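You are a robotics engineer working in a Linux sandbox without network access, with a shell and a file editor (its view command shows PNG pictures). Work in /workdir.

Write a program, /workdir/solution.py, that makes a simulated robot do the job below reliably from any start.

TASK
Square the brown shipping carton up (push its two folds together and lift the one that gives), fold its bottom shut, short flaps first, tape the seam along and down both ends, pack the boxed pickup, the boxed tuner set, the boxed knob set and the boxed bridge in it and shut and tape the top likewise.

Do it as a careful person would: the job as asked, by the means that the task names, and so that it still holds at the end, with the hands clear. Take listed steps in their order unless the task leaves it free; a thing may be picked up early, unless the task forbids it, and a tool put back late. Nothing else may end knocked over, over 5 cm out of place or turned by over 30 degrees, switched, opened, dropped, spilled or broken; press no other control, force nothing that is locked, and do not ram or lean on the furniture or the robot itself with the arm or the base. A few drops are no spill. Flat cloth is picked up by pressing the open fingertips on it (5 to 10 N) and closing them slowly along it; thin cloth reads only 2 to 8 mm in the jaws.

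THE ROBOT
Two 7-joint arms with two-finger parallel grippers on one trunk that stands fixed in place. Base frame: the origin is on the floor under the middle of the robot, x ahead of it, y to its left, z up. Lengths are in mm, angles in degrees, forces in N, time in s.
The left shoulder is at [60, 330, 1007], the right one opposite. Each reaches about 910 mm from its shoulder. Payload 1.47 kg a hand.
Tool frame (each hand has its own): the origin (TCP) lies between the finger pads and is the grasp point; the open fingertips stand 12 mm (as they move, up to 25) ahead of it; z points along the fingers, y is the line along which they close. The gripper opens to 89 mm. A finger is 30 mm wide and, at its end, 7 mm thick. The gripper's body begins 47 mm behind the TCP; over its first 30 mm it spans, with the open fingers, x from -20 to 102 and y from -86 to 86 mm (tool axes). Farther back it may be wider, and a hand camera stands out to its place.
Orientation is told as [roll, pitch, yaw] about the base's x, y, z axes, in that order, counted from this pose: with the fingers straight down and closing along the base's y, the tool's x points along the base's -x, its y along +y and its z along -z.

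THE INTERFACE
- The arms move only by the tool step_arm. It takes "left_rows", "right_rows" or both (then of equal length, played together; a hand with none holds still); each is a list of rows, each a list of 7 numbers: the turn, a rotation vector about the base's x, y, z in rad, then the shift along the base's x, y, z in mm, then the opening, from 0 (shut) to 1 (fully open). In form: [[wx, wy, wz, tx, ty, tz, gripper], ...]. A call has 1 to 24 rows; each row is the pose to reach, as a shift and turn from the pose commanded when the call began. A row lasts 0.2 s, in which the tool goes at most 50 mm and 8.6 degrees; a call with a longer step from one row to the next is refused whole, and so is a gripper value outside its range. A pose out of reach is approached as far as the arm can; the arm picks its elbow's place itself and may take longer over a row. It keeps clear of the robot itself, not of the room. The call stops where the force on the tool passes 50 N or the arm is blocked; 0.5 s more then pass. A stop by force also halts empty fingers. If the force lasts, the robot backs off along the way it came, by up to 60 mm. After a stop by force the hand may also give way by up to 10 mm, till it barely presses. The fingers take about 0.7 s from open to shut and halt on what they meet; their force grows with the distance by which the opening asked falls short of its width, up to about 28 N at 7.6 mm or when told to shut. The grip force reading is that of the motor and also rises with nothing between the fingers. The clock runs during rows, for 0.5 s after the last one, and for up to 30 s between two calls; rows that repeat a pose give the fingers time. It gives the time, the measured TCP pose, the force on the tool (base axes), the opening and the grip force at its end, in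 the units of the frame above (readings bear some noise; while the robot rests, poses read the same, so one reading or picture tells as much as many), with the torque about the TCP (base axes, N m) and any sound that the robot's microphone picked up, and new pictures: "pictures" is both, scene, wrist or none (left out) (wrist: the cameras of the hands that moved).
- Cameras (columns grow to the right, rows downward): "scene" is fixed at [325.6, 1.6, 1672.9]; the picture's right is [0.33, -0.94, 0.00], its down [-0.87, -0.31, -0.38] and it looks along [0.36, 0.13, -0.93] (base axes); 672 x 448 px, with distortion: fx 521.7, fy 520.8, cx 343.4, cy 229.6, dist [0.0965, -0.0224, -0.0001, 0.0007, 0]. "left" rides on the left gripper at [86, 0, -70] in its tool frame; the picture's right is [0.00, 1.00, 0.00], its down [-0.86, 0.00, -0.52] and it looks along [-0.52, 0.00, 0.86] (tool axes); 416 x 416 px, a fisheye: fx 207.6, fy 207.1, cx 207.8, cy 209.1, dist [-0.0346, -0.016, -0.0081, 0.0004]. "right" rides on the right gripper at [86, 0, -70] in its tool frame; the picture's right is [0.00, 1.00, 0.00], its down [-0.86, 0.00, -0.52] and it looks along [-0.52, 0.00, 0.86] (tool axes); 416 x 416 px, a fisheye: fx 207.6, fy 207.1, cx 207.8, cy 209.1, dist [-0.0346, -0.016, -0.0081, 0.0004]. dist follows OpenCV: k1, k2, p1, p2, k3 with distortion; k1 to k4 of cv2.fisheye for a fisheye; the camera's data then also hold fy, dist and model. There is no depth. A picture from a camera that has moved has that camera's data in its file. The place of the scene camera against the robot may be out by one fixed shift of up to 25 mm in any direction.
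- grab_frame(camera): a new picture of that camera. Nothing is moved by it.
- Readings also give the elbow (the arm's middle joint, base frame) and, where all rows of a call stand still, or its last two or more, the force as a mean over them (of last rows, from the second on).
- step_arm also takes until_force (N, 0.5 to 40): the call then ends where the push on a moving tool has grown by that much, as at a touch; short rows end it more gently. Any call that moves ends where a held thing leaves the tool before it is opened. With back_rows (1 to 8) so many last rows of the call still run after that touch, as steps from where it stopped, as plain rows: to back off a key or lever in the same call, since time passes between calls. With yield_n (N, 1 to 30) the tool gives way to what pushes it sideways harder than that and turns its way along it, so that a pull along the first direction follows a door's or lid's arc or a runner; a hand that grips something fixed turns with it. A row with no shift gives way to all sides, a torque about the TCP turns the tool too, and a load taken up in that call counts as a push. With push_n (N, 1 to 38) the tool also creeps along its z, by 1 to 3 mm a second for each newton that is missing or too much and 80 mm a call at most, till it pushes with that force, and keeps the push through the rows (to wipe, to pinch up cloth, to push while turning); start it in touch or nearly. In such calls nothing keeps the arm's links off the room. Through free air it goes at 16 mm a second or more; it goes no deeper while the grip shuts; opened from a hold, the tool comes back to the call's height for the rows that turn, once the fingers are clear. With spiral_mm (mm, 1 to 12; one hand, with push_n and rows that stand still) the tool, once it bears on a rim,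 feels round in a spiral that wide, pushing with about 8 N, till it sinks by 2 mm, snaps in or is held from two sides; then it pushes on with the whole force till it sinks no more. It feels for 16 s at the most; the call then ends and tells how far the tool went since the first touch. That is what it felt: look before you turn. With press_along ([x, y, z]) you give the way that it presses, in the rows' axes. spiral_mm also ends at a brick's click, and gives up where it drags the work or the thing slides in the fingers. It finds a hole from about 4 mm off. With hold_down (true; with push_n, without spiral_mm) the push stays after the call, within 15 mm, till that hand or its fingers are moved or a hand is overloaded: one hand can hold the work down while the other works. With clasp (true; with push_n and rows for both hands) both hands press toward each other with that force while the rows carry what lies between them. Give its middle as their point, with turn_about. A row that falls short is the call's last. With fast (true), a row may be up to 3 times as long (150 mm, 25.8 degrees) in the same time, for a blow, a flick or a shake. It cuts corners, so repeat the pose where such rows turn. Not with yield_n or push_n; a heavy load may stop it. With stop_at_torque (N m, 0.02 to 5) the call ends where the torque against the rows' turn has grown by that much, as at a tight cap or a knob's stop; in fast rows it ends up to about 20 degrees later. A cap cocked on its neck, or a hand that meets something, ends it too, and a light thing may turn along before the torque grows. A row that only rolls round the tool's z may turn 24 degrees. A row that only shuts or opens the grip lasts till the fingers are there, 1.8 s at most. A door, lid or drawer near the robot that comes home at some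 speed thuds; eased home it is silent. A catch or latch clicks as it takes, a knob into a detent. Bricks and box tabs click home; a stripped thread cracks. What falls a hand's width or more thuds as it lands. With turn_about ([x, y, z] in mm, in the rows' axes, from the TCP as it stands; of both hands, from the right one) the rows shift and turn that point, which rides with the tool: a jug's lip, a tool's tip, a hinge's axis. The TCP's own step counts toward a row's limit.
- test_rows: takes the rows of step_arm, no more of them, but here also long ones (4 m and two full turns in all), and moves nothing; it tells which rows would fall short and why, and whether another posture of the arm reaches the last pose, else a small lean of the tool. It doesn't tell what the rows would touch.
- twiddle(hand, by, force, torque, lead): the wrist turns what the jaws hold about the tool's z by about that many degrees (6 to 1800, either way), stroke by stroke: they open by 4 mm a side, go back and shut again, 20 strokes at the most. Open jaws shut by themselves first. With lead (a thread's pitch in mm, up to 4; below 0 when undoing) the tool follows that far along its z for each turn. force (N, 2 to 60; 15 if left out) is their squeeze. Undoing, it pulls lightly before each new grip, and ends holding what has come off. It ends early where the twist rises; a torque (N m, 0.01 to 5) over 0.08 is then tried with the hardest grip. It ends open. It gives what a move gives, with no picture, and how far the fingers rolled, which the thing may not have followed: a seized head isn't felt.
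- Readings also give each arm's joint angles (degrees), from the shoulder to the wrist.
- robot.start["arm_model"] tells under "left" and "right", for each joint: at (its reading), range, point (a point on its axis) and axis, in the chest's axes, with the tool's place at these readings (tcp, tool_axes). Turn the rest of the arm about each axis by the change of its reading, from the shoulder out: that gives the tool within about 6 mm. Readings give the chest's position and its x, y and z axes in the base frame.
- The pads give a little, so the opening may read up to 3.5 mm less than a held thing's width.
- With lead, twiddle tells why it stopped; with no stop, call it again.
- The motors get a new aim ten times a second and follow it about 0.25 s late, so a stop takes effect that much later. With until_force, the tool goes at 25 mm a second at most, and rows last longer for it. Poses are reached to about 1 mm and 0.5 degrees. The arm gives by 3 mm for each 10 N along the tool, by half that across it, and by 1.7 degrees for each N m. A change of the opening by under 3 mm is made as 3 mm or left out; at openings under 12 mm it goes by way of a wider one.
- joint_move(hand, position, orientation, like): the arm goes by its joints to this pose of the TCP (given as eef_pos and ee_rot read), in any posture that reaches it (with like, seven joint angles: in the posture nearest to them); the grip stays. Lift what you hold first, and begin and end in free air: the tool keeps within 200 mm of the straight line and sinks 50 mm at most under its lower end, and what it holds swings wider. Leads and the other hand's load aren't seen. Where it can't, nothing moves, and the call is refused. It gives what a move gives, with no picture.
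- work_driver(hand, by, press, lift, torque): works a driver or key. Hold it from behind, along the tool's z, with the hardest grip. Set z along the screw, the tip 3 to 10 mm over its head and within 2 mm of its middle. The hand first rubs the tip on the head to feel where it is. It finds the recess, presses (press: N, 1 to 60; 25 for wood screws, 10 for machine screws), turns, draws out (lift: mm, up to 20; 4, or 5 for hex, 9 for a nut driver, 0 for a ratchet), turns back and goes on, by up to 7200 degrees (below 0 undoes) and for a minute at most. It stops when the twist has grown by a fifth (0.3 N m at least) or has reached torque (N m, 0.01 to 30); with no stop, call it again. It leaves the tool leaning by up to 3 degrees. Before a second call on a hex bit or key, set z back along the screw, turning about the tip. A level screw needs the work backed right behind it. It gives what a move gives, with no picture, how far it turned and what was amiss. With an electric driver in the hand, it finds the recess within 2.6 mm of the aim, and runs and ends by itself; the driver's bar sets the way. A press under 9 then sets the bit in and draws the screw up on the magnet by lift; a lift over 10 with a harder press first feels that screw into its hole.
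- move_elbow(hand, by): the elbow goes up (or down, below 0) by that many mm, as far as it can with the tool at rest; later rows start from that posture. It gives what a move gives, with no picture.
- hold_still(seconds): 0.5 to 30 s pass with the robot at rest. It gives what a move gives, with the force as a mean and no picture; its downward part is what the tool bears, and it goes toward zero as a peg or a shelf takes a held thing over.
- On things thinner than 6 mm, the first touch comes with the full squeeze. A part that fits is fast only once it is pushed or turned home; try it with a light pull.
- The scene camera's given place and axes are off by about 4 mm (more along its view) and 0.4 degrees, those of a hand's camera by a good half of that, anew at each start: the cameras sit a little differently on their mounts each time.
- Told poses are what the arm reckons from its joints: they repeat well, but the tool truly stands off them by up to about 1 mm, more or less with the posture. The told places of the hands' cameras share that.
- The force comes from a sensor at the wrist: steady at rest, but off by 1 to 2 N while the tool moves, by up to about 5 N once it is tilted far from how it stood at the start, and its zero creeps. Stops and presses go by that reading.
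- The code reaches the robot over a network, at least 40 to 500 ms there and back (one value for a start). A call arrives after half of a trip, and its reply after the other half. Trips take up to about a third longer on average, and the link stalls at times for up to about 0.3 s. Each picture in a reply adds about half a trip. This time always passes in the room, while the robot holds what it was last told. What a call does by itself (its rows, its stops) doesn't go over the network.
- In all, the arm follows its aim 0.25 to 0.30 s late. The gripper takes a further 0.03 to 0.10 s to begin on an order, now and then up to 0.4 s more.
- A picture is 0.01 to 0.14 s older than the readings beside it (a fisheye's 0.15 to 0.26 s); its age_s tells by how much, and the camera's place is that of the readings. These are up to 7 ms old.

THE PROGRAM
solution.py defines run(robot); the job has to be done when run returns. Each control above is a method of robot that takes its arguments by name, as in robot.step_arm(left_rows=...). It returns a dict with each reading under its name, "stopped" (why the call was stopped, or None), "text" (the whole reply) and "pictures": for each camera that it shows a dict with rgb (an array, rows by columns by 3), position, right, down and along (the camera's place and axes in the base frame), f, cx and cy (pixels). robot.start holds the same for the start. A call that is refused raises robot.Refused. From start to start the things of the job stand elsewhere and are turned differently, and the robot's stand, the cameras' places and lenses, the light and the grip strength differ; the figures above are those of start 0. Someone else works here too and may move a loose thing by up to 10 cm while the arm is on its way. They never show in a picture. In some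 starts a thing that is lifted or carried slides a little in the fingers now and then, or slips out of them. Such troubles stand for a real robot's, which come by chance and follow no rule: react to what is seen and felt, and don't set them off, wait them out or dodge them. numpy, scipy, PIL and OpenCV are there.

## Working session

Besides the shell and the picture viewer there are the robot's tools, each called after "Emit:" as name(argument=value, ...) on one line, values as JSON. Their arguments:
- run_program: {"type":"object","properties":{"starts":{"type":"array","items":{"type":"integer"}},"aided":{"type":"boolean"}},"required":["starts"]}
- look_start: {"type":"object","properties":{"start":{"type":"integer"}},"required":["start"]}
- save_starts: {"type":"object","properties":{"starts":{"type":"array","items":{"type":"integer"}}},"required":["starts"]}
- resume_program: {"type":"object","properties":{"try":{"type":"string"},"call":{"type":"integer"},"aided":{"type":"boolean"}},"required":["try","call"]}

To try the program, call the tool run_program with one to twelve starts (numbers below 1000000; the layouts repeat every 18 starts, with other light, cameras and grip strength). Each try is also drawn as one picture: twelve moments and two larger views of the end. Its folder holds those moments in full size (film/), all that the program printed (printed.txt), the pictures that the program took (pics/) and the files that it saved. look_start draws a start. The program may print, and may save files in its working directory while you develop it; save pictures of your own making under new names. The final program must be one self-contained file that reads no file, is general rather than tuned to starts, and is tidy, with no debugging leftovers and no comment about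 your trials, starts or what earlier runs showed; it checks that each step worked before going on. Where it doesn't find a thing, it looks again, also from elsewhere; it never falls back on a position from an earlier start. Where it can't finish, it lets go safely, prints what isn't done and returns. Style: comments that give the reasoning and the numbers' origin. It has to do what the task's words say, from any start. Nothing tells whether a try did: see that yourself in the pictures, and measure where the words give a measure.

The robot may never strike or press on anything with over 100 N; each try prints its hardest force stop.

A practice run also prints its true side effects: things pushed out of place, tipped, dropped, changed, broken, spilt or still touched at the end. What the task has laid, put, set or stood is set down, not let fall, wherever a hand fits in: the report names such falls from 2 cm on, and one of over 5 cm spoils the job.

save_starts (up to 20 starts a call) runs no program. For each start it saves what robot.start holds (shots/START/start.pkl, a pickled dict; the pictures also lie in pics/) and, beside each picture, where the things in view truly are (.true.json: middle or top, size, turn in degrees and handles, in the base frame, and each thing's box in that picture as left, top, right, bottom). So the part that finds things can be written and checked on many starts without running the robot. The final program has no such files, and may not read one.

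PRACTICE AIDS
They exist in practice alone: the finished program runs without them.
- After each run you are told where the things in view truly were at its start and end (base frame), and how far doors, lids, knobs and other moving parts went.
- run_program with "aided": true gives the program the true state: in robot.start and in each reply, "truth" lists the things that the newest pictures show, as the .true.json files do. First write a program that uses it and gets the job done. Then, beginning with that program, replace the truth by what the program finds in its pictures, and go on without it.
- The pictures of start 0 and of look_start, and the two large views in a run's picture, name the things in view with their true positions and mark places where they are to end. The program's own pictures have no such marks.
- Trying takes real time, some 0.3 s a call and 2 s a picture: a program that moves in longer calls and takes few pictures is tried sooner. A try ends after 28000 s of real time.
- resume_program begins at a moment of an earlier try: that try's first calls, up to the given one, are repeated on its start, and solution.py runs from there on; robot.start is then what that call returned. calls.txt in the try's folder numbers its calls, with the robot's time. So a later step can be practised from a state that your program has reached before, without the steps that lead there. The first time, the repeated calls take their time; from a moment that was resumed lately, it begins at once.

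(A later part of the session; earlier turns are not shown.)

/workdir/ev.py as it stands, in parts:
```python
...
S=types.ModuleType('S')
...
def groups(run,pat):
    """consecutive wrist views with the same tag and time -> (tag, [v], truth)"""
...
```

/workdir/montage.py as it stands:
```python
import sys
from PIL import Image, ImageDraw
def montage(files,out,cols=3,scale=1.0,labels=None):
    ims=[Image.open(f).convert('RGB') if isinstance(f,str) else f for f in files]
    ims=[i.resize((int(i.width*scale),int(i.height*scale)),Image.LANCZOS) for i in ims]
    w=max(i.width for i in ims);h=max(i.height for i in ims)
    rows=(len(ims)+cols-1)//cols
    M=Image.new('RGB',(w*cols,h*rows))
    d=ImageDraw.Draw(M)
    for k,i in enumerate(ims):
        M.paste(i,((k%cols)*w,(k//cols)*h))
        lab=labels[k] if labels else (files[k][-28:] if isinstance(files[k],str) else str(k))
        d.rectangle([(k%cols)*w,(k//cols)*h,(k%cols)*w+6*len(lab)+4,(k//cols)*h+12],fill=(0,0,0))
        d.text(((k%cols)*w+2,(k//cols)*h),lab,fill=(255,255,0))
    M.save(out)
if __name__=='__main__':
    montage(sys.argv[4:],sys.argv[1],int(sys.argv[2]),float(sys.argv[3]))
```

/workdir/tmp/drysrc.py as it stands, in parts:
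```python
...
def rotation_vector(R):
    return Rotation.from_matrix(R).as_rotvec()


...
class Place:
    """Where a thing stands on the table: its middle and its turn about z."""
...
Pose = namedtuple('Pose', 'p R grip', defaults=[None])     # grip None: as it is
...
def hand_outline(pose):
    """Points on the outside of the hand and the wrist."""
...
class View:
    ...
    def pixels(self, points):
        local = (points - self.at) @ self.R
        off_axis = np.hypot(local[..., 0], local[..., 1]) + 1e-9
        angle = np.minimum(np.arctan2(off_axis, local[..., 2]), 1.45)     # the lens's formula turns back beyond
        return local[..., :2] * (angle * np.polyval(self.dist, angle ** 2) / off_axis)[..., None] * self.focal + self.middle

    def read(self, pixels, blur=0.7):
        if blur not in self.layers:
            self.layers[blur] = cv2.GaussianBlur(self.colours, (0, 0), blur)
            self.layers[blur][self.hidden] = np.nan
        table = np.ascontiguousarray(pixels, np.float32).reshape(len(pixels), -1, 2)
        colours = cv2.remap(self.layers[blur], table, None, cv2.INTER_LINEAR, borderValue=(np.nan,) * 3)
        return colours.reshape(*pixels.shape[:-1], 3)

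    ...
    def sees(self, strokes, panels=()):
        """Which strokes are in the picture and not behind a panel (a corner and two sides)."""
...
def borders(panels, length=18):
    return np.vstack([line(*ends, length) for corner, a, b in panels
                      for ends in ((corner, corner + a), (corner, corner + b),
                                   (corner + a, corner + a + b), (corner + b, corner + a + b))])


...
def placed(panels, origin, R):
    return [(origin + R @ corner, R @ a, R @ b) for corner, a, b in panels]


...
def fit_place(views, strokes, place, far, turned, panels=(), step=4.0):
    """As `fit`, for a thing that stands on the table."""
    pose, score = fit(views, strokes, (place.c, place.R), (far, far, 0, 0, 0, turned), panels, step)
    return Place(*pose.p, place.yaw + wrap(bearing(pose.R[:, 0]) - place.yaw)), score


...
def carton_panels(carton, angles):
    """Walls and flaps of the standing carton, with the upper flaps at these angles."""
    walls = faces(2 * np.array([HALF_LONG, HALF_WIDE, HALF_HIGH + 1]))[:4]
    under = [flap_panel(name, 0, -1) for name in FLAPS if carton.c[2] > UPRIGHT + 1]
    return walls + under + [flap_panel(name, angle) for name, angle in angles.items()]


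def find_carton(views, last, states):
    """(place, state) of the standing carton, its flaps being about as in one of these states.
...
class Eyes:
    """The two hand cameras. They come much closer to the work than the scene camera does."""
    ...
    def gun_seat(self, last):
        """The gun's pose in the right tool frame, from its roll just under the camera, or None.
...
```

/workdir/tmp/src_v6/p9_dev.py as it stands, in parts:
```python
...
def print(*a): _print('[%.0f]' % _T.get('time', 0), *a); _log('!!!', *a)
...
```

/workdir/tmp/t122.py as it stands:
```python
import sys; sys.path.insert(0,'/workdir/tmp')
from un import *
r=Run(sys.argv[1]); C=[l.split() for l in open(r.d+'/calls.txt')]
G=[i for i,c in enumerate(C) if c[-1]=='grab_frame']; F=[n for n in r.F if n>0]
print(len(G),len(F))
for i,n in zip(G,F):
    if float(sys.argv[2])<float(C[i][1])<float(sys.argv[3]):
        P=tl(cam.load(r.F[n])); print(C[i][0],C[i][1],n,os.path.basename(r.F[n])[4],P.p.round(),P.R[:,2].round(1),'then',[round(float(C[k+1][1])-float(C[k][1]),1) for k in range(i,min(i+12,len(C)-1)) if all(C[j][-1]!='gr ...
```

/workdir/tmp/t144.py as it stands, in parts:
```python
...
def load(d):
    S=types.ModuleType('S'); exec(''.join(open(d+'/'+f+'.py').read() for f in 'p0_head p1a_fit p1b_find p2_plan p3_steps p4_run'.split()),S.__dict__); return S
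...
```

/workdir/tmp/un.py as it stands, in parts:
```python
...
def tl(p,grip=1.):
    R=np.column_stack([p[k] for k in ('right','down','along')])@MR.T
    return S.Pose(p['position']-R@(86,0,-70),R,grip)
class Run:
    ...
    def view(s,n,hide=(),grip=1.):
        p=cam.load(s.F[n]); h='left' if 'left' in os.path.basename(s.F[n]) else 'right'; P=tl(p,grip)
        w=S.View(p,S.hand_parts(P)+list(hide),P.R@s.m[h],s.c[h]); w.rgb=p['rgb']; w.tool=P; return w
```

View /workdir/runs/094_start545/film.png

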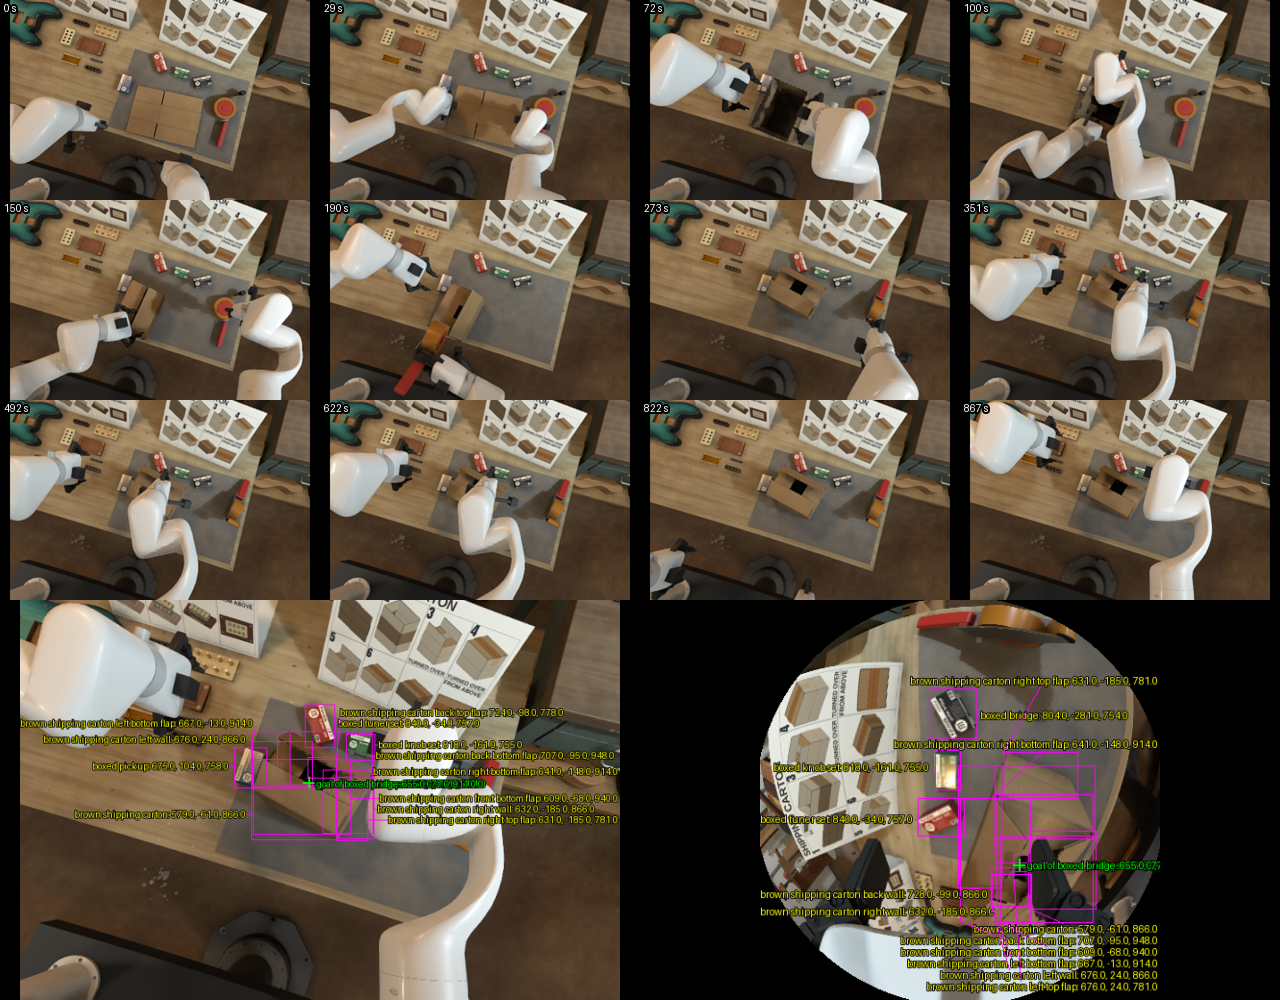

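```bash
cd /workdir; R=runs/094_start545; ls $R $R/film; ./py montage.py tmp/m.png 4 1 $R/pics/093_left.png $R/pics/094_right.png $R/pics/100_right.png $R/pics/107_right.png $R/pics/110_right.png $R/pics/112_right.png $R/pics/118_right.png; sed -n 66,96p $R/calls.txt; ./py tmp/t122.py $R 130 260
```

```text
runs/094_start545:
calls.txt
film
film.png
pics
printed.txt
solution.py

runs/094_start545/film:
00_0s.png
01_29s.png
02_72s.png
03_100s.png
04_150s.png
05_190s.png
06_273s.png
07_351s.png
08_492s.png
09_622s.png
10_822s.png
11_867s.png
66 133.1 s grab_frame
67 136.1 s step_arm
68 136.2 s grab_frame
69 136.4 s grab_frame
70 141.0 s step_arm
71 143.3 s step_arm
72 144.1 s step_arm
73 145.0 s step_arm
74 145.1 s grab_frame
75 145.3 s grab_frame
76 149.7 s step_arm
77 150.5 s step_arm
78 150.7 s grab_frame
79 152.3 s step_arm
80 152.4 s grab_frame
81 153.7 s step_arm
82 156.4 s step_arm
83 157.7 s step_arm
84 163.1 s step_arm
85 164.0 s step_arm
86 164.1 s grab_frame
87 168.0 s step_arm
88 168.1 s grab_frame
89 169.9 s step_arm
90 170.0 s grab_frame
91 172.1 s step_arm
92 174.0 s step_arm
93 179.5 s step_arm
94 181.5 s step_arm
95 181.6 s grab_frame
96 182.8 s step_armTraceback (most recent call last):
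  File "/workdir/tmp/t122.py", line 3, in <module>
    r=Run(sys.argv[1]); C=[l.split() for l in open(r.d+'/calls.txt')]
  File "/workdir/tmp/un.py", line 11, in __init__
    s.d=glob.glob('/workdir/runs/%s*'%r)[0]
        ~~~~~~~~~~~~~~~~~~~~~~~~~~~~~~~~^^^
IndexError: list index out of range
```

View /workdir/tmp/m.png

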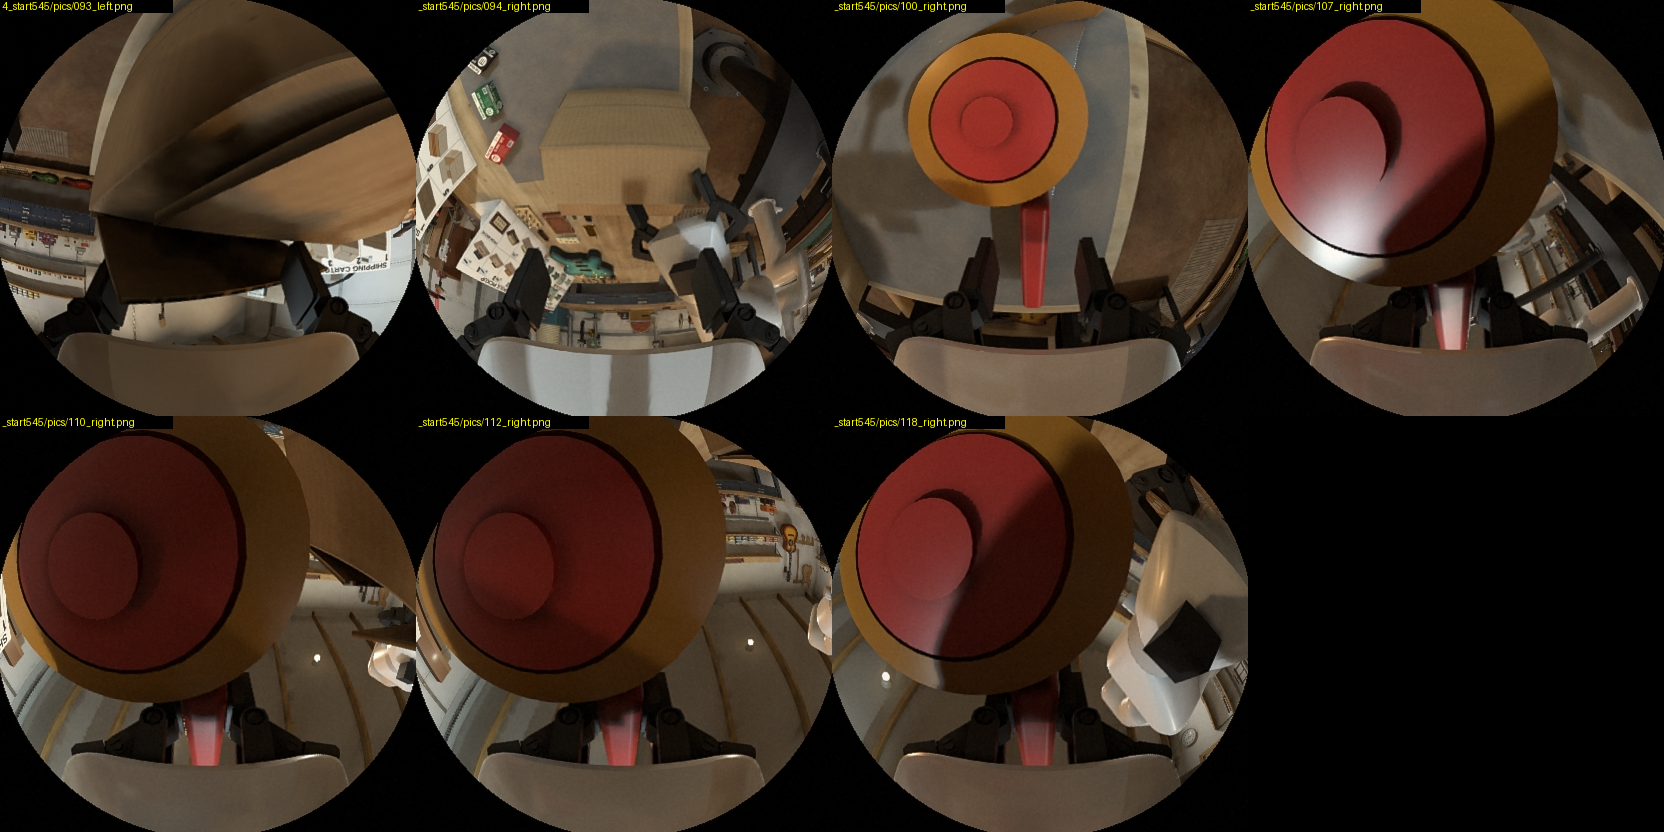

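```bash
cd /workdir; R=runs/094_start545; ./py montage.py tmp/m.png 2 1.3 $R/film/04_150s.png $R/film/05_190s.png; cat tmp/un.py tmp/t122.py; ./py tmp/t122.py 094_start545 130 260; cat src/p9_res.py src/p9_dev.py
```

```text
"""views from unaided runs"""
import sys; sys.path.insert(0,'/workdir/tmp')
from ev import *
import cam, warnings; warnings.simplefilter('ignore')
a=np.radians(31.2); MR=np.array([(0,1,0),(-np.cos(a),0,-np.sin(a)),(-np.sin(a),0,np.cos(a))]).T
def tl(p,grip=1.):
    R=np.column_stack([p[k] for k in ('right','down','along')])@MR.T
    return S.Pose(p['position']-R@(86,0,-70),R,grip)
class Run:
    def __init__(s,r):
        s.d=glob.glob('/workdir/runs/%s*'%r)[0]
        s.F={int(os.path.basename(f).split('_')[0]):f for f in glob.glob(s.d+'/pics/*.png') if 'scene' not in f}
        s.F=dict(sorted(s.F.items())); s.m={}; s.c={}
        for h in S.HANDS:
            p=next(p for p in (cam.load(f) for n,f in s.F.items() if h in os.path.basename(f)) if np.linalg.norm(np.abs(tl(p).p)-(520,200,1060))<4); P=tl(p)
            f,_=S.fit([S.View(p)],S.hand_strokes(),P,(9,9,9,0,0,0),step=1.5); s.m[h]=(P.p-f.p)@P.R
            s.c[h]=S.mat_colour(S.View(p,S.hand_parts(P),P.R@s.m[h]))
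    def view(s,n,hide=(),grip=1.):
        p=cam.load(s.F[n]); h='left' if 'left' in os.path.basename(s.F[n]) else 'right'; P=tl(p,grip)
        w=S.View(p,S.hand_parts(P)+list(hide),P.R@s.m[h],s.c[h]); w.rgb=p['rgb']; w.tool=P; return w
import sys; sys.path.insert(0,'/workdir/tmp')
from un import *
r=Run(sys.argv[1]); C=[l.split() for l in open(r.d+'/calls.txt')]
G=[i for i,c in enumerate(C) if c[-1]=='grab_frame']; F=[n for n in r.F if n>0]
print(len(G),len(F))
for i,n in zip(G,F):
    if float(sys.argv[2])<float(C[i][1])<float(sys.argv[3]):
        P=tl(cam.load(r.F[n])); print(C[i][0],C[i][1],n,os.path.basename(r.F[n])[4],P.p.round(),P.R[:,2].round(1),'then',[round(float(C[k+1][1])-float(C[k][1]),1) for k in range(i,min(i+12,len(C)-1)) if all(C[j][-1]!='grab_frame' for j in range(i+1,k+2))])
248 248
65 132.9 83 l [ 561.   48. 1082.] [-0.  -0.4 -0.9] then []
66 133.1 84 r [ 543. -146. 1081.] [ 0.   0.4 -0.9] then [3.0]
68 136.2 86 l [ 562.   47. 1082.] [-0.  -0.4 -0.9] then []
69 136.4 87 r [ 543. -147. 1081.] [ 0.   0.4 -0.9] then [4.6, 2.3, 0.8, 0.9]
74 145.1 93 l [498. -49. 949.] [ 0.4 -0.6 -0.7] then []
75 145.3 94 r [ 542. -147. 1081.] [ 0.   0.4 -0.9] then [4.4, 0.8]
78 150.7 98 r [ 649. -443.  920.] [-0. -0. -1.] then [1.6]
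80 152.4 100 r [ 618. -443.  836.] [-0. -0. -1.] then [1.3, 2.7, 1.3, 5.4, 0.9]
86 164.1 107 r [ 601. -450.  943.] [ 0.  1. -0.] then [3.9]
88 168.1 110 r [737. -73. 980.] [0.1 1.  0. ] then [1.8]
90 170.0 112 r [ 754.  -56. 1042.] [0.1 1.  0. ] then [2.1, 1.9, 5.5, 2.0]
95 181.6 118 r [ 535.  -27. 1111.] [0.1 1.  0. ] then [1.2, 2.8, 4.7, 1.8, 1.5, 1.4, 0.9, 0.8, 0.9, 3.6, 1.1, 0.9]
141 254.9 170 l [ 505.  242. 1060.] [-0. -0. -1.] then []
142 255.0 171 r [ 504. -157. 1060.] [ 0. -0. -1.] then [7.8, 2.2]


def run(robot):
    job = Job(robot); arms = job.arms
    job.carton = job.site = Place(426, 116, UPRIGHT, -3)
    job.let_go()
    job.travel(viewpoint(*VIEWPOINTS[0]))
    for hand in HANDS: job.eyes.calibrate(hand)
    job.bench = find_bench(job.eyes.views()); print(job.bench.area)
    for n in ('pickup', 'tuner set'): del job.bench.boxes[n]
    job.levels = {-1: FLOOR + 36, 1: FLOOR + 34}; job.grasp = arms.aim['right']
    job.survey(); job.gun.home = job.bench.gun; print(job.unseen, job.bench.boxes)
    to_do = job.steps()[8:]
    try:
        while to_do:
            job.achieve(*to_do[0])
            del to_do[0]
    except Trouble as trouble:
        print('Stopped: %s. Not done: %s.' % (trouble, '; '.join(step[0] for step in to_do)))
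    job.let_go()


# ---- dev only: logs against the truth
import json, sys, time as _time
CN = 'brown shipping carton'
_T = {}
def _log(*a): open('dev.txt', 'a').write(' '.join(map(str, a)) + '\n')
def _who():
    f = sys._getframe(2); names = []
    while f:
        if isinstance(f.f_locals.get('self'), Job) and f.f_code.co_name not in ('attempt', 'achieve', '<genexpr>', '<listcomp>', '<setcomp>'): names.append(f.f_code.co_name)
        f = f.f_back
    return '.'.join(names[::-1])
def _picture(self, hand):
    o = self.robot.grab_frame(camera=hand); self.arms.now = {**self.arms.now, **o}; c = o['pictures'][hand]
    tr = o.get('truth') or []
    if isinstance(tr, dict): tr = tr.get('things', [])
    for t in tr: _T[t['name']] = t
    open('views.jsonl', 'a').write(json.dumps(dict(tag=_who(), cam=hand, position=list(map(float, c['position'])), truth=tr,
        now={k: v for k, v in self.arms.now.items() if k.startswith(('left_', 'right_', 'time'))})) + '\n')
    _T['time'] = self.arms.now['time']
    return c
Eyes.picture = _picture
def _err(a, b, period=360):
    d = (a.c - b.c) @ b.R; return '%+.1f %+.1f %+.1f' % (d[0], d[1], wrap(a.yaw - b.yaw, period))
def _angles():
    return ' '.join(f"{n[22:].replace(' flap','').replace('bottom','B').replace('top','T').replace(' wall','W').replace(' ','')}={t['now']:.0f}"
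                    for n, t in sorted(_T.items()) if n.startswith(CN) and 'now' in t and abs(t['now']) >= 1.5 and 'back wall' not in n and 'right wall' not in n)
def _true(kind, r, a):
    T = _T
    if kind == 'find_flat':
        t = T[CN + ' back wall']; v = -unit(t['axis']); c = np.array(t['centre']) + 75 * np.cross(Z, v); t = Place(c[0], c[1], 740, bearing(v))
    if kind == 'find_gun':
        t = T['red tape gun']; t = Place(*(np.array(t['centre']) + turn(Z, t['yaw']) @ (-42, -17, 0))[:2], 769, t['yaw'])
    if kind == 'find_box':
        t = T['boxed ' + a[2]]; t = Place(*t['centre'], t['yaw'])
    if kind == 'find_carton':
        q = T[CN]; yaw = wrap(q['yaw'], 180); P = Place(0, 0, 0, yaw); ins = np.array(T[CN + ' inside']['top']); rc = np.array(q['centre'])
        c = rc + 76.5 * np.sign((ins - rc) @ P.u) * P.u; t = Place(c[0], c[1], rc[2], yaw)
        return (f"err {_err(r[0], t)}" if r else f'true {t}') + f" z{rc[2]:.0f} tilt{q['tilt']} {_angles()}"
    return f'err {_err(r, t)}' if r else f'true {t}'
_best = best_of; _scores = []
def best_of(fits, least):
    fits = list(fits); _scores[:] = sorted((round(float(s), 2) for _, s in fits), reverse=True)[:3]
    if sys._getframe(1).f_code.co_name == 'packed':
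        b = max(fits, key=lambda f: f[1])[0]; t = _T.get('boxed ' + b.name)
        _log('   packed', b.name, _scores, t and (_err(b, Place(*t['centre'], t['yaw']), 180), t['centre'][2], t['tilt']))
    return _best(fits, least)
def _wrap(kind):
    f = globals()[kind]
    def g(*a, **k):
        t0 = _time.process_time(); r = f(*a, **k)
        try: tr = _true(kind, r, a)
        except Exception as e: tr = ''
        shown = (r[0], list(r[1].values())[::2]) if kind == 'find_carton' and r else r
        _log(f"{_T.get('time', 0):.0f} {_who()} {kind[5:] if kind[:4] == 'find' else kind}", a[2] if kind == 'find_box' else a[3] if kind == 'flap_angle' else '', shown, _scores if kind[:4] == 'find' else '', tr, 't%.1f' % (_time.process_time() - t0))
        return r
    globals()[kind] = g
for _k in ('find_flat', 'find_gun', 'find_box', 'find_carton', 'flap_angle', 'tape_shows'): _wrap(_k)
_seat = Eyes.gun_seat
def _gun_seat(self, last):
    s = _seat(self, last); tr = ''
    if 'red tape gun' in _T:
        t = _T['red tape gun']; p, R = self.arms.pose('right')[:2]
        C = R.T @ (np.array(t['centre']) - p); H = R.T @ (np.array(t['handles'][0]) - p)
        d = math.degrees(math.atan2((C - H)[2], (C - H)[0])); Rg = turn(Y, -d); pg = C - Rg @ (42, C[1], 0)
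        tr = f'true {pg.round(1)} {d:.1f} y{C[1]:.1f} roller err ' + (str((s.p + s.R @ ROLLER - pg - Rg @ ROLLER).round(1)) if s else '')
    _log(f"{_T['time']:.0f}   seat", s and s.p.round(1), _scores[:1], tr)
    return s
Eyes.gun_seat = _gun_seat
_send = Arms._send
def _logged(self, rows, until):
    try:
        return _send(self, rows, until)
    finally:
        f = sys._getframe(1)
        while f.f_code.co_name in ('move', 'both', 'grip', 'through', '_restore', '<lambda>', 'press'): f = f.f_back
        o = self.now; j = lambda v, n=0: ' '.join(f'{x:.{n}f}' for x in v)
        s = f"{o['time']:.1f} {f.f_code.co_name}:{f.f_lineno}"
        for h in rows[0]: s += f" |{h[0]} {j(o[h + '_eef_pos'])} F {j(o[h + '_ft_force'], 1)} w{o[h + '_grip_width']:.0f}/{o[h + '_grip_force']:.0f} q {j(o[h + '_joint angles'])}"
        open('moves.txt', 'a').write(s + ' ' + str(o.get('heard') or '') + ' ' + (o['stopped'] or '')[:75] + '\n')
Arms._send = _logged
_print = print
def print(*a): _print('[%.0f]' % _T.get('time', 0), *a); _log('!!!', *a)
_achieve = Job.achieve
def _ach(self, what, how, check):
    _log('==', what, self.arms.now['time'])
    _achieve(self, what, how, check)
Job.achieve = _ach
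```

View /workdir/tmp/m.png

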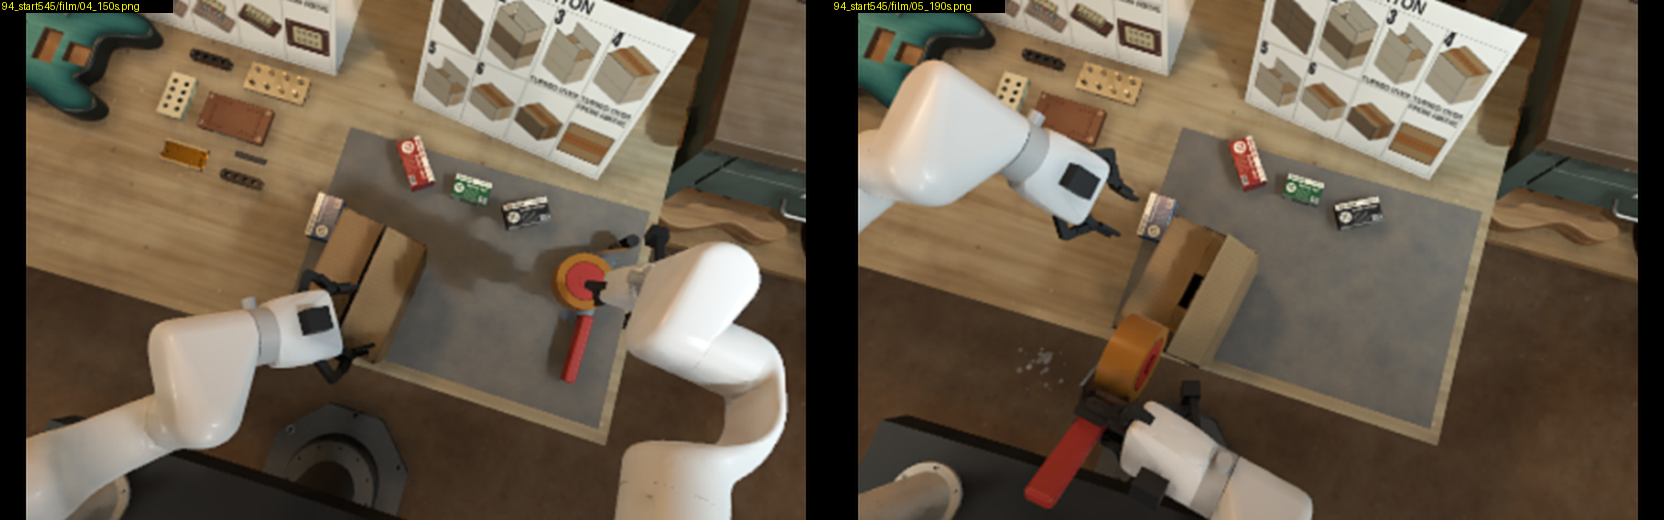

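```bash
cd /workdir; cat tmp/ev.py ev.py 2>/dev/null | head -40; cat > tmp/t161.py <<'E'
import sys; sys.path.insert(0,'/workdir/tmp')
from un import *
r=Run('094_start545')
def pair(a,b):
    Pa,Pb=(tl(cam.load(r.F[n])) for n in (a,b))
    return [r.view(a,[S.hand_outline(Pb)]),r.view(b,[S.hand_outline(Pa)])]
c=S.Place(552,-49,S.ON_FLAPS,-5.3)
for a,b,st in ((83,84,(S.OPEN,S.HALF_FOLDED,S.FOLDED)),(86,87,(S.FOLDED,S.SHUT)),(93,94,(S.SHUT,))):
    V=pair(a,b); f=S.find_carton(V,c,st); c=f[0]; print(a,c.c.round(1),round(c.yaw,1),f[1])
    panels=S.carton_panels(c,f[1])
    for v in V:
        p,s=S.fit_place([v],S.borders(panels),c,16,6,panels); print('   single',p.c.round(1),round(p.yaw,1),round(s,2))
    print('   both',S.fit_place(V,S.borders(panels),c,16,6,panels)[1])
class A:
    now={}
    def pose(s,h): return s.P
class Rb:
    def grab_frame(s,camera): return {'pictures':{'right':s.p}}
E=S.Eyes(Rb(),A()); E.mount=r.m; print(r.m)
seat=S.Pose(2*S.Z,np.eye(3))
for n in (107,110,112,118):
    E.robot.p=cam.load(r.F[n]); P=E.arms.P=tl(E.robot.p,0.25); seat=E.gun_seat(seat)
    ro=P.p+P.R@(seat.p+seat.R@S.ROLLER)
    print(n,seat.p.round(1),np.degrees(S.rotation_vector(seat.R)).round(1),(seat.p+seat.R@S.ROLLER-S.ROLLER).round(1),'roller in carton',((ro-c.c)@c.R).round(1))
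E
./py tmp/t161.py
```

```text
"""dev harness for the eyes"""
import sys, glob, re, time, types, pickle, os, numpy as np, cv2
from scipy.spatial.transform import Rotation as Rot
import views as VW
from PIL import Image
from montage import montage
S=types.ModuleType('S')
exec(compile(''.join(open(f).read() for f in ['src/p0_head.py','src/p1a_fit.py']+[f for f in ['src/p1b_find.py','src/p2_plan.py','src/p3_steps.py'] if os.path.exists(f)]),'S','exec'),S.__dict__)
CN='brown shipping carton'; D=np.diag([-1.,1,-1])
RUNS=sorted(os.path.dirname(f) for f in glob.glob('/workdir/runs/*/views.jsonl'))
_c={}
def views(run):
    if run not in _c: _c[run]=VW.views(run)
    return _c[run]
def pose(v,h):
    n=v['now']; return S.Pose(np.array(n[h+'_eef_pos']),Rot.from_euler('xyz',n[h+'_ee_rot'],degrees=True).as_matrix()@D,n[h+'_grip_width']/89)
MOUNT={}; CAST={}
def tool(v):
    """tool pose from the told camera"""
    p=VW.pic(v); a=np.radians(31.2); MR=np.array([(0,1,0),(-np.cos(a),0,-np.sin(a)),(-np.sin(a),0,np.cos(a))]).T
    R=np.column_stack([p[k] for k in ('right','down','along')])@MR.T
    return S.Pose(p['position']-R@(86,0,-70),R,v['now'][v['cam']+'_grip_width']/89)
def mount(v):
    k=v['run'],v['cam']
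    if k not in MOUNT:
        v0=[x for x in views('/workdir/runs/'+v['run']) if x['cam']==v['cam'] and x['tag'] in ('flat','_ach.wake','wake')][0]; P=tool(v0)
        f,sc=S.fit([S.View(VW.pic(v0))],S.hand_strokes(),P,(9,9,9,0,0,0),step=1.5); MOUNT[k]=(P.p-f.p)@P.R
    return MOUNT[k]
def cast(v):
    k=v['run'],v['cam']
    if k not in CAST:
        v0=[x for x in views('/workdir/runs/'+v['run']) if x['cam']==v['cam'] and x['tag'] in ('flat','_ach.wake','wake')][0]
        CAST[k]=S.mat_colour(view(v0,raw=True)) if hasattr(S,'mat_colour') else 0.
    return CAST[k]
def view(v,raw=False,hide=()):
    p=VW.pic(v); h=v['cam']; o='left' if h=='right' else 'right'; P=tool(v)
    w=S.View(p,S.hand_parts(P)+[S.hand_outline(pose(v,o))]+list(hide),P.R@mount(v),0. if raw else cast(v)); w.rgb=p['rgb']; return w
def groups(run,pat):
    """consecutive wrist views with the same tag and time -> (tag, [v], truth)"""
    G=[]; T={}
83 [553.2 -50.1 866. ] -5.4 {'far': 88, 'near': 88, 'left': 48, 'right': 48}
   single [555.4 -50.3 866. ] -5.4 0.43
   single [550.2 -49.6 866. ] -5.5 0.34
   both 0.37042753925869504
86 [553.1 -50.9 866. ] -5.7 {'far': 88, 'near': 88, 'left': 48, 'right': 48}
   single [556.1 -50.9 866. ] -5.5 0.44
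   single [549.7 -49.  866. ] -6.6 0.32
   both 0.36461676508909546
93 [552.5 -28.8 866. ] -6.3 {'far': 90, 'near': 90, 'left': 90, 'right': 90}
   single [544.2 -28.9 866. ] 0.0 0.41
   single [552.5 -29.6 866. ] -6.0 0.27
   both 0.3153894687995231
{'left': array([-1.87483226,  0.37519465,  0.74989118]), 'right': array([ 3.74957734e+00,  2.24988532e+00, -2.30014922e-04])}
107 [ 0.5 -0.5  2.9] [0.  0.4 0. ] [ 0.5 -0.5  1.7] roller in carton [ 213.6 -402.2  -66.2]
110 [ 0.5 -0.5  2.9] [-0.   0.4 -0. ] [ 0.5 -0.5  1.7] roller in carton [139.9 -17.9 -66.2]
112 [ 0.5 -0.5  2.9] [-0.   0.4  0. ] [ 0.5 -0.5  1.7] roller in carton [133.9   2.3   3. ]
118 [ 2.5 -0.8  1.6] [-0.  -4.2 -0. ] [ 2.  -0.7 14.9] roller in carton [36.1 19.9 65.1]
```

```bash
cd /workdir; cat > tmp/t162.py <<'E'
import sys; sys.path.insert(0,'/workdir/tmp')
from un import *
r=Run('094_start545')
def pair(a,b):
    Pa,Pb=(tl(cam.load(r.F[n])) for n in (a,b))
    return [r.view(a,[S.hand_outline(Pb)]),r.view(b,[S.hand_outline(Pa)])]
c0=S.Place(553.1,-50.9,S.ON_FLAPS,-5.7); c1=S.Place(552.5,-28.8,S.ON_FLAPS,-6.3)
V=pair(93,94); V0=pair(86,87)
def draw(v,c,st,col):
    im=cv2.resize(np.ascontiguousarray((v.rgb/255.)**0.7*255).astype(np.uint8),None,fx=2,fy=2,interpolation=cv2.INTER_CUBIC)
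    panels=S.carton_panels(c,st); s=c.c+S.borders(panels)@c.R.T; s=s[v.sees(s,S.placed(panels,c.c,c.R))]
    for q in v.pixels(s): cv2.polylines(im,[(q*2*16+8).astype(np.int32)],False,col,1,cv2.LINE_AA,4)
    return im
A=[draw(V0[1],c0,S.FOLDED,(0,255,0)),draw(V[1],c0,S.SHUT,(0,255,0)),draw(V[1],c1,S.SHUT,(255,0,255))]
Image.fromarray(np.hstack([a[60:560,160:720] for a in A])).save('tmp/m.png')
panels=S.carton_panels(c0,S.SHUT)
for c in (c0,c1):
    for VV in (V,V[:1],V[1:]):
        p,s=S.fit_place(VV,S.borders(panels),c,4,2,panels); print(p.c.round(1),round(p.yaw,1),round(s,3))
E
./py tmp/t162.py
```

```text
[546.7 -42.5 866. ] -2.2 0.194
[546.7 -42.5 866. ] -2.2 0.245
[551.3 -58.5 866. ] -9.2 0.147
[552. -29. 866.] -6.0 0.316
[547.7 -29.  866. ] -2.8 0.385
[552.4 -29.5 866. ] -6.1 0.274
```

View /workdir/tmp/m.png

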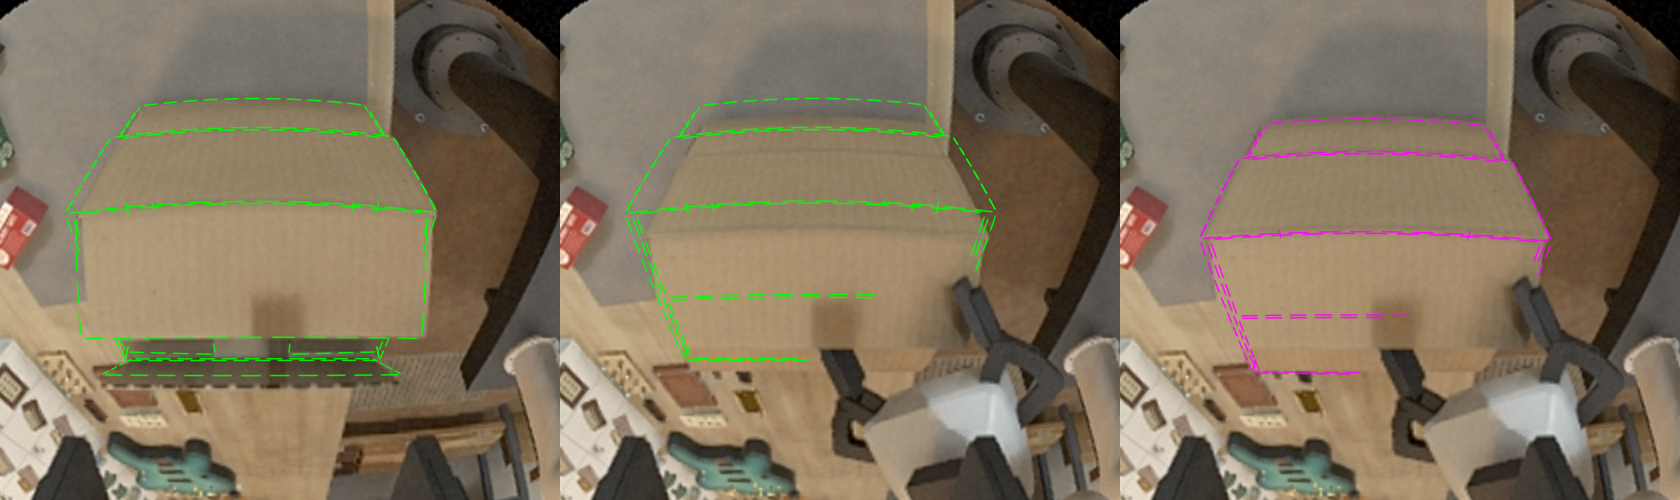

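```bash
cd /workdir; grep -h -B1 "tape.see carton\|tape\.see" runs/08[0-9]*/dev.txt runs/09*/dev.txt 2>/dev/null | head -12; ls runs/*/dev.txt | wc -l; ls -d runs/*/ | wc -l; df -h /workdir | tail -1
```

```text
139 _ach.tape.look.see carton  ((411, 113) turned 2, [88, 48]) [0.4, 0.31] err -5.4 -2.0 -0.9 z866 tilt90 backB=52 frontB=44 frontT=2 leftB=89 leftW=88 rightB=89 t1.1
145 _ach.tape.see carton  ((409, 116) turned 2, [90, 90]) [0.39] err -7.1 +0.5 -0.7 z866 tilt90 backB=90 frontB=90 frontT=2 leftB=90 leftW=87 rightB=90 t0.5
--
531 _ach.tape.look.see carton  ((407, 105) turned 1, [88, 48]) [0.42, 0.29] err -0.5 -2.1 +0.8 z792 tilt90 backB=90 backT=51 frontB=90 frontT=44 leftB=90 leftT=88 leftW=88 rightB=90 rightT=89 t1.1
538 _ach.tape.see carton  ((412, 106) turned 2, [90, 90]) [0.4] err +4.5 -1.2 +1.9 z792 tilt90 backB=90 backT=90 frontB=90 frontT=90 leftB=90 leftT=90 leftW=88 rightB=90 rightT=90 t0.4
--
153 _ach.tape.look.see carton  ((484, -10) turned -12, [88, 48]) [0.37, 0.28] err -1.4 -0.4 +0.3 z866 tilt90 backB=52 frontB=43 frontT=2 leftB=88 leftW=88 rightB=89 t1.2
160 _ach.tape.see carton  ((483, -5) turned -14, [90, 90]) [0.34] err -3.4 +4.8 -1.7 z866 tilt90 backB=90 frontB=90 leftB=90 leftW=88 rightB=90 t0.6
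--
603 _ach.tape.look.see carton  ((477, -13) turned -13, [88, 48]) [0.41, 0.3] err +1.5 -1.5 +0.6 z792 tilt90 backB=90 backT=52 frontB=90 frontT=42 leftB=90 leftT=88 leftW=88 rightB=90 rightT=89 t1.0
611 _ach.tape.see carton  ((481, -12) turned -13, [90, 90]) [0.39] err +5.2 +0.3 +1.0 z792 tilt90 backB=90 backT=90 frontB=90 frontT=90 leftB=90 leftT=90 leftW=88 rightB=90 rightT=90 t0.4
--
165
298
/dev/vda        252G  8.7G   73G  11% /
```

```bash
cd /workdir; cat > tmp/t163.py <<'E'
import glob,re,numpy as np
R=[]
for f in sorted(glob.glob('/workdir/runs/*/dev.txt')):
    if int(f.split('/')[-2][:3])<60: continue
    L=open(f).read().split('\n')
    for i,l in enumerate(L):
        if 'tape.see carton' in l:
            g=lambda l:(list(map(float,re.search(r'\(\((-?\d+), (-?\d+)\) turned (-?\d+)',l).groups())),list(map(float,re.search(r'err (\S+) (\S+) (\S+)',l).groups())))
            try: (a,ea),(b,eb)=g(L[i-1]),g(l)
            except Exception: print(f,l); continue
            d=np.subtract(b,a); true=d-np.subtract(eb,ea)
            R.append((f.split('/')[-2],*d,*true.round(1),*eb,l.split(' z')[-1]))
A=np.array([r[1:10] for r in R]); print(len(A))
for k,n in enumerate('seen_e seen_u seen_yaw true_e true_u true_yaw err_e err_u err_yaw'.split()): print(n,np.percentile(A[:,k],[0,2,10,50,90,98,100]).round(1))
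for r in sorted(R,key=lambda r:-abs(r[2]))[:10]: print(r[0],np.round(r[1:10],1),r[10])
import collections
print(collections.Counter((m.group(1),m.group(2)) for r in R for m in re.finditer(r'(back|front)%s=(\d+)'%('B' if r[10].startswith('866') else 'T'),r[10])))
E
./py tmp/t163.py
```

```text
167
seen_e [-5. -4. -3.  0.  5.  6.  6.]
seen_u [-3.  -1.   0.   2.   3.4  5.  12. ]
seen_yaw [-6. -2. -1.  0.  1.  2.  3.]
true_e [-4.  -0.7 -0.3  0.2  0.8  1.1  1.3]
true_u [-1.8 -1.5 -0.9 -0.2  0.7  1.6  9.8]
true_yaw [-3.9 -0.8 -0.5  0.   0.6  0.9  1. ]
err_e [-7.4 -7.  -5.9 -0.7  5.6  6.5  7.3]
err_u [-4.9 -1.5 -0.6  0.8  2.1  3.   4.8]
err_yaw [-2.4 -1.7 -1.2 -0.2  0.8  1.9  3.5]
072_start437 [-1.  12.  -6.  -4.   9.8 -3.9  4.7 -1.4 -1.1] 792 tilt90 backB=90 backT=80 frontB=90 frontT=86 leftB=90 leftT=90 leftW=88 rightB=90 rightT=89 t0.5
080_start456 [-1.   5.  -2.   1.  -0.2  0.  -3.4  4.8 -1.7] 866 tilt90 backB=90 frontB=90 leftB=90 leftW=88 rightB=90 t0.6
080_start461 [-2.   5.   0.   0.9  1.4  0.5 -6.3  2.8 -1.4] 866 tilt90 backB=90 frontB=90 frontT=2 leftB=90 leftW=88 rightB=90 t0.5
082_start463 [-2.   5.   1.   0.7  0.2  0.5 -6.2  1.1 -0.4] 866 tilt90 backB=90 frontB=90 frontT=2 leftB=90 leftW=88 rightB=90 t0.6
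091_start260 [-2.   5.  -1.  -0.2  1.7 -0.4 -3.6  2.8 -1.9] 866 tilt90 backB=88 frontB=88 frontT=2 leftB=90 leftW=88 rightB=90 t0.6
093_start277 [ 2.   5.   0.   0.5  0.2 -0.5  4.2  2.4  1. ] 792 tilt90 backB=90 backT=90 frontB=90 frontT=90 leftB=90 leftT=90 leftW=88 rightB=90 rightT=90 t0.4
062_start335 [ 0.   4.  -1.   0.5  0.2  0.4 -2.4  2.9 -1.3] 866 tilt90 backB=86 frontB=87 frontT=2 leftB=90 leftW=88 rightB=90 t0.7
067_start121 [-2.   4.   0.   0.4  1.5  0.1 -4.7  0.8 -0.4] 866 tilt90 backB=90 frontB=90 frontT=2 leftB=90 leftW=88 rightB=90 t0.9
068_start402 [-1.   4.   1.   1.   0.   0.  -3.6  3.   0.4] 866 tilt90 backB=88 backT=2 frontB=88 frontT=2 leftB=90 leftW=88 rightB=90 t0.5
068_start408 [-1.   4.  -1.   0.6  0.9  0.6 -4.2  1.7 -1.2] 866 tilt90 backB=90 frontB=90 frontT=2 leftB=90 leftW=88 rightB=90 t0.6
Counter({('front', '90'): 122, ('back', '90'): 95, ('back', '89'): 36, ('back', '88'): 25, ('front', '88'): 19, ('front', '89'): 19, ('front', '87'): 6, ('back', '87'): 6, ('back', '86'): 4, ('back', '80'): 1, ('front', '86'): 1})
```

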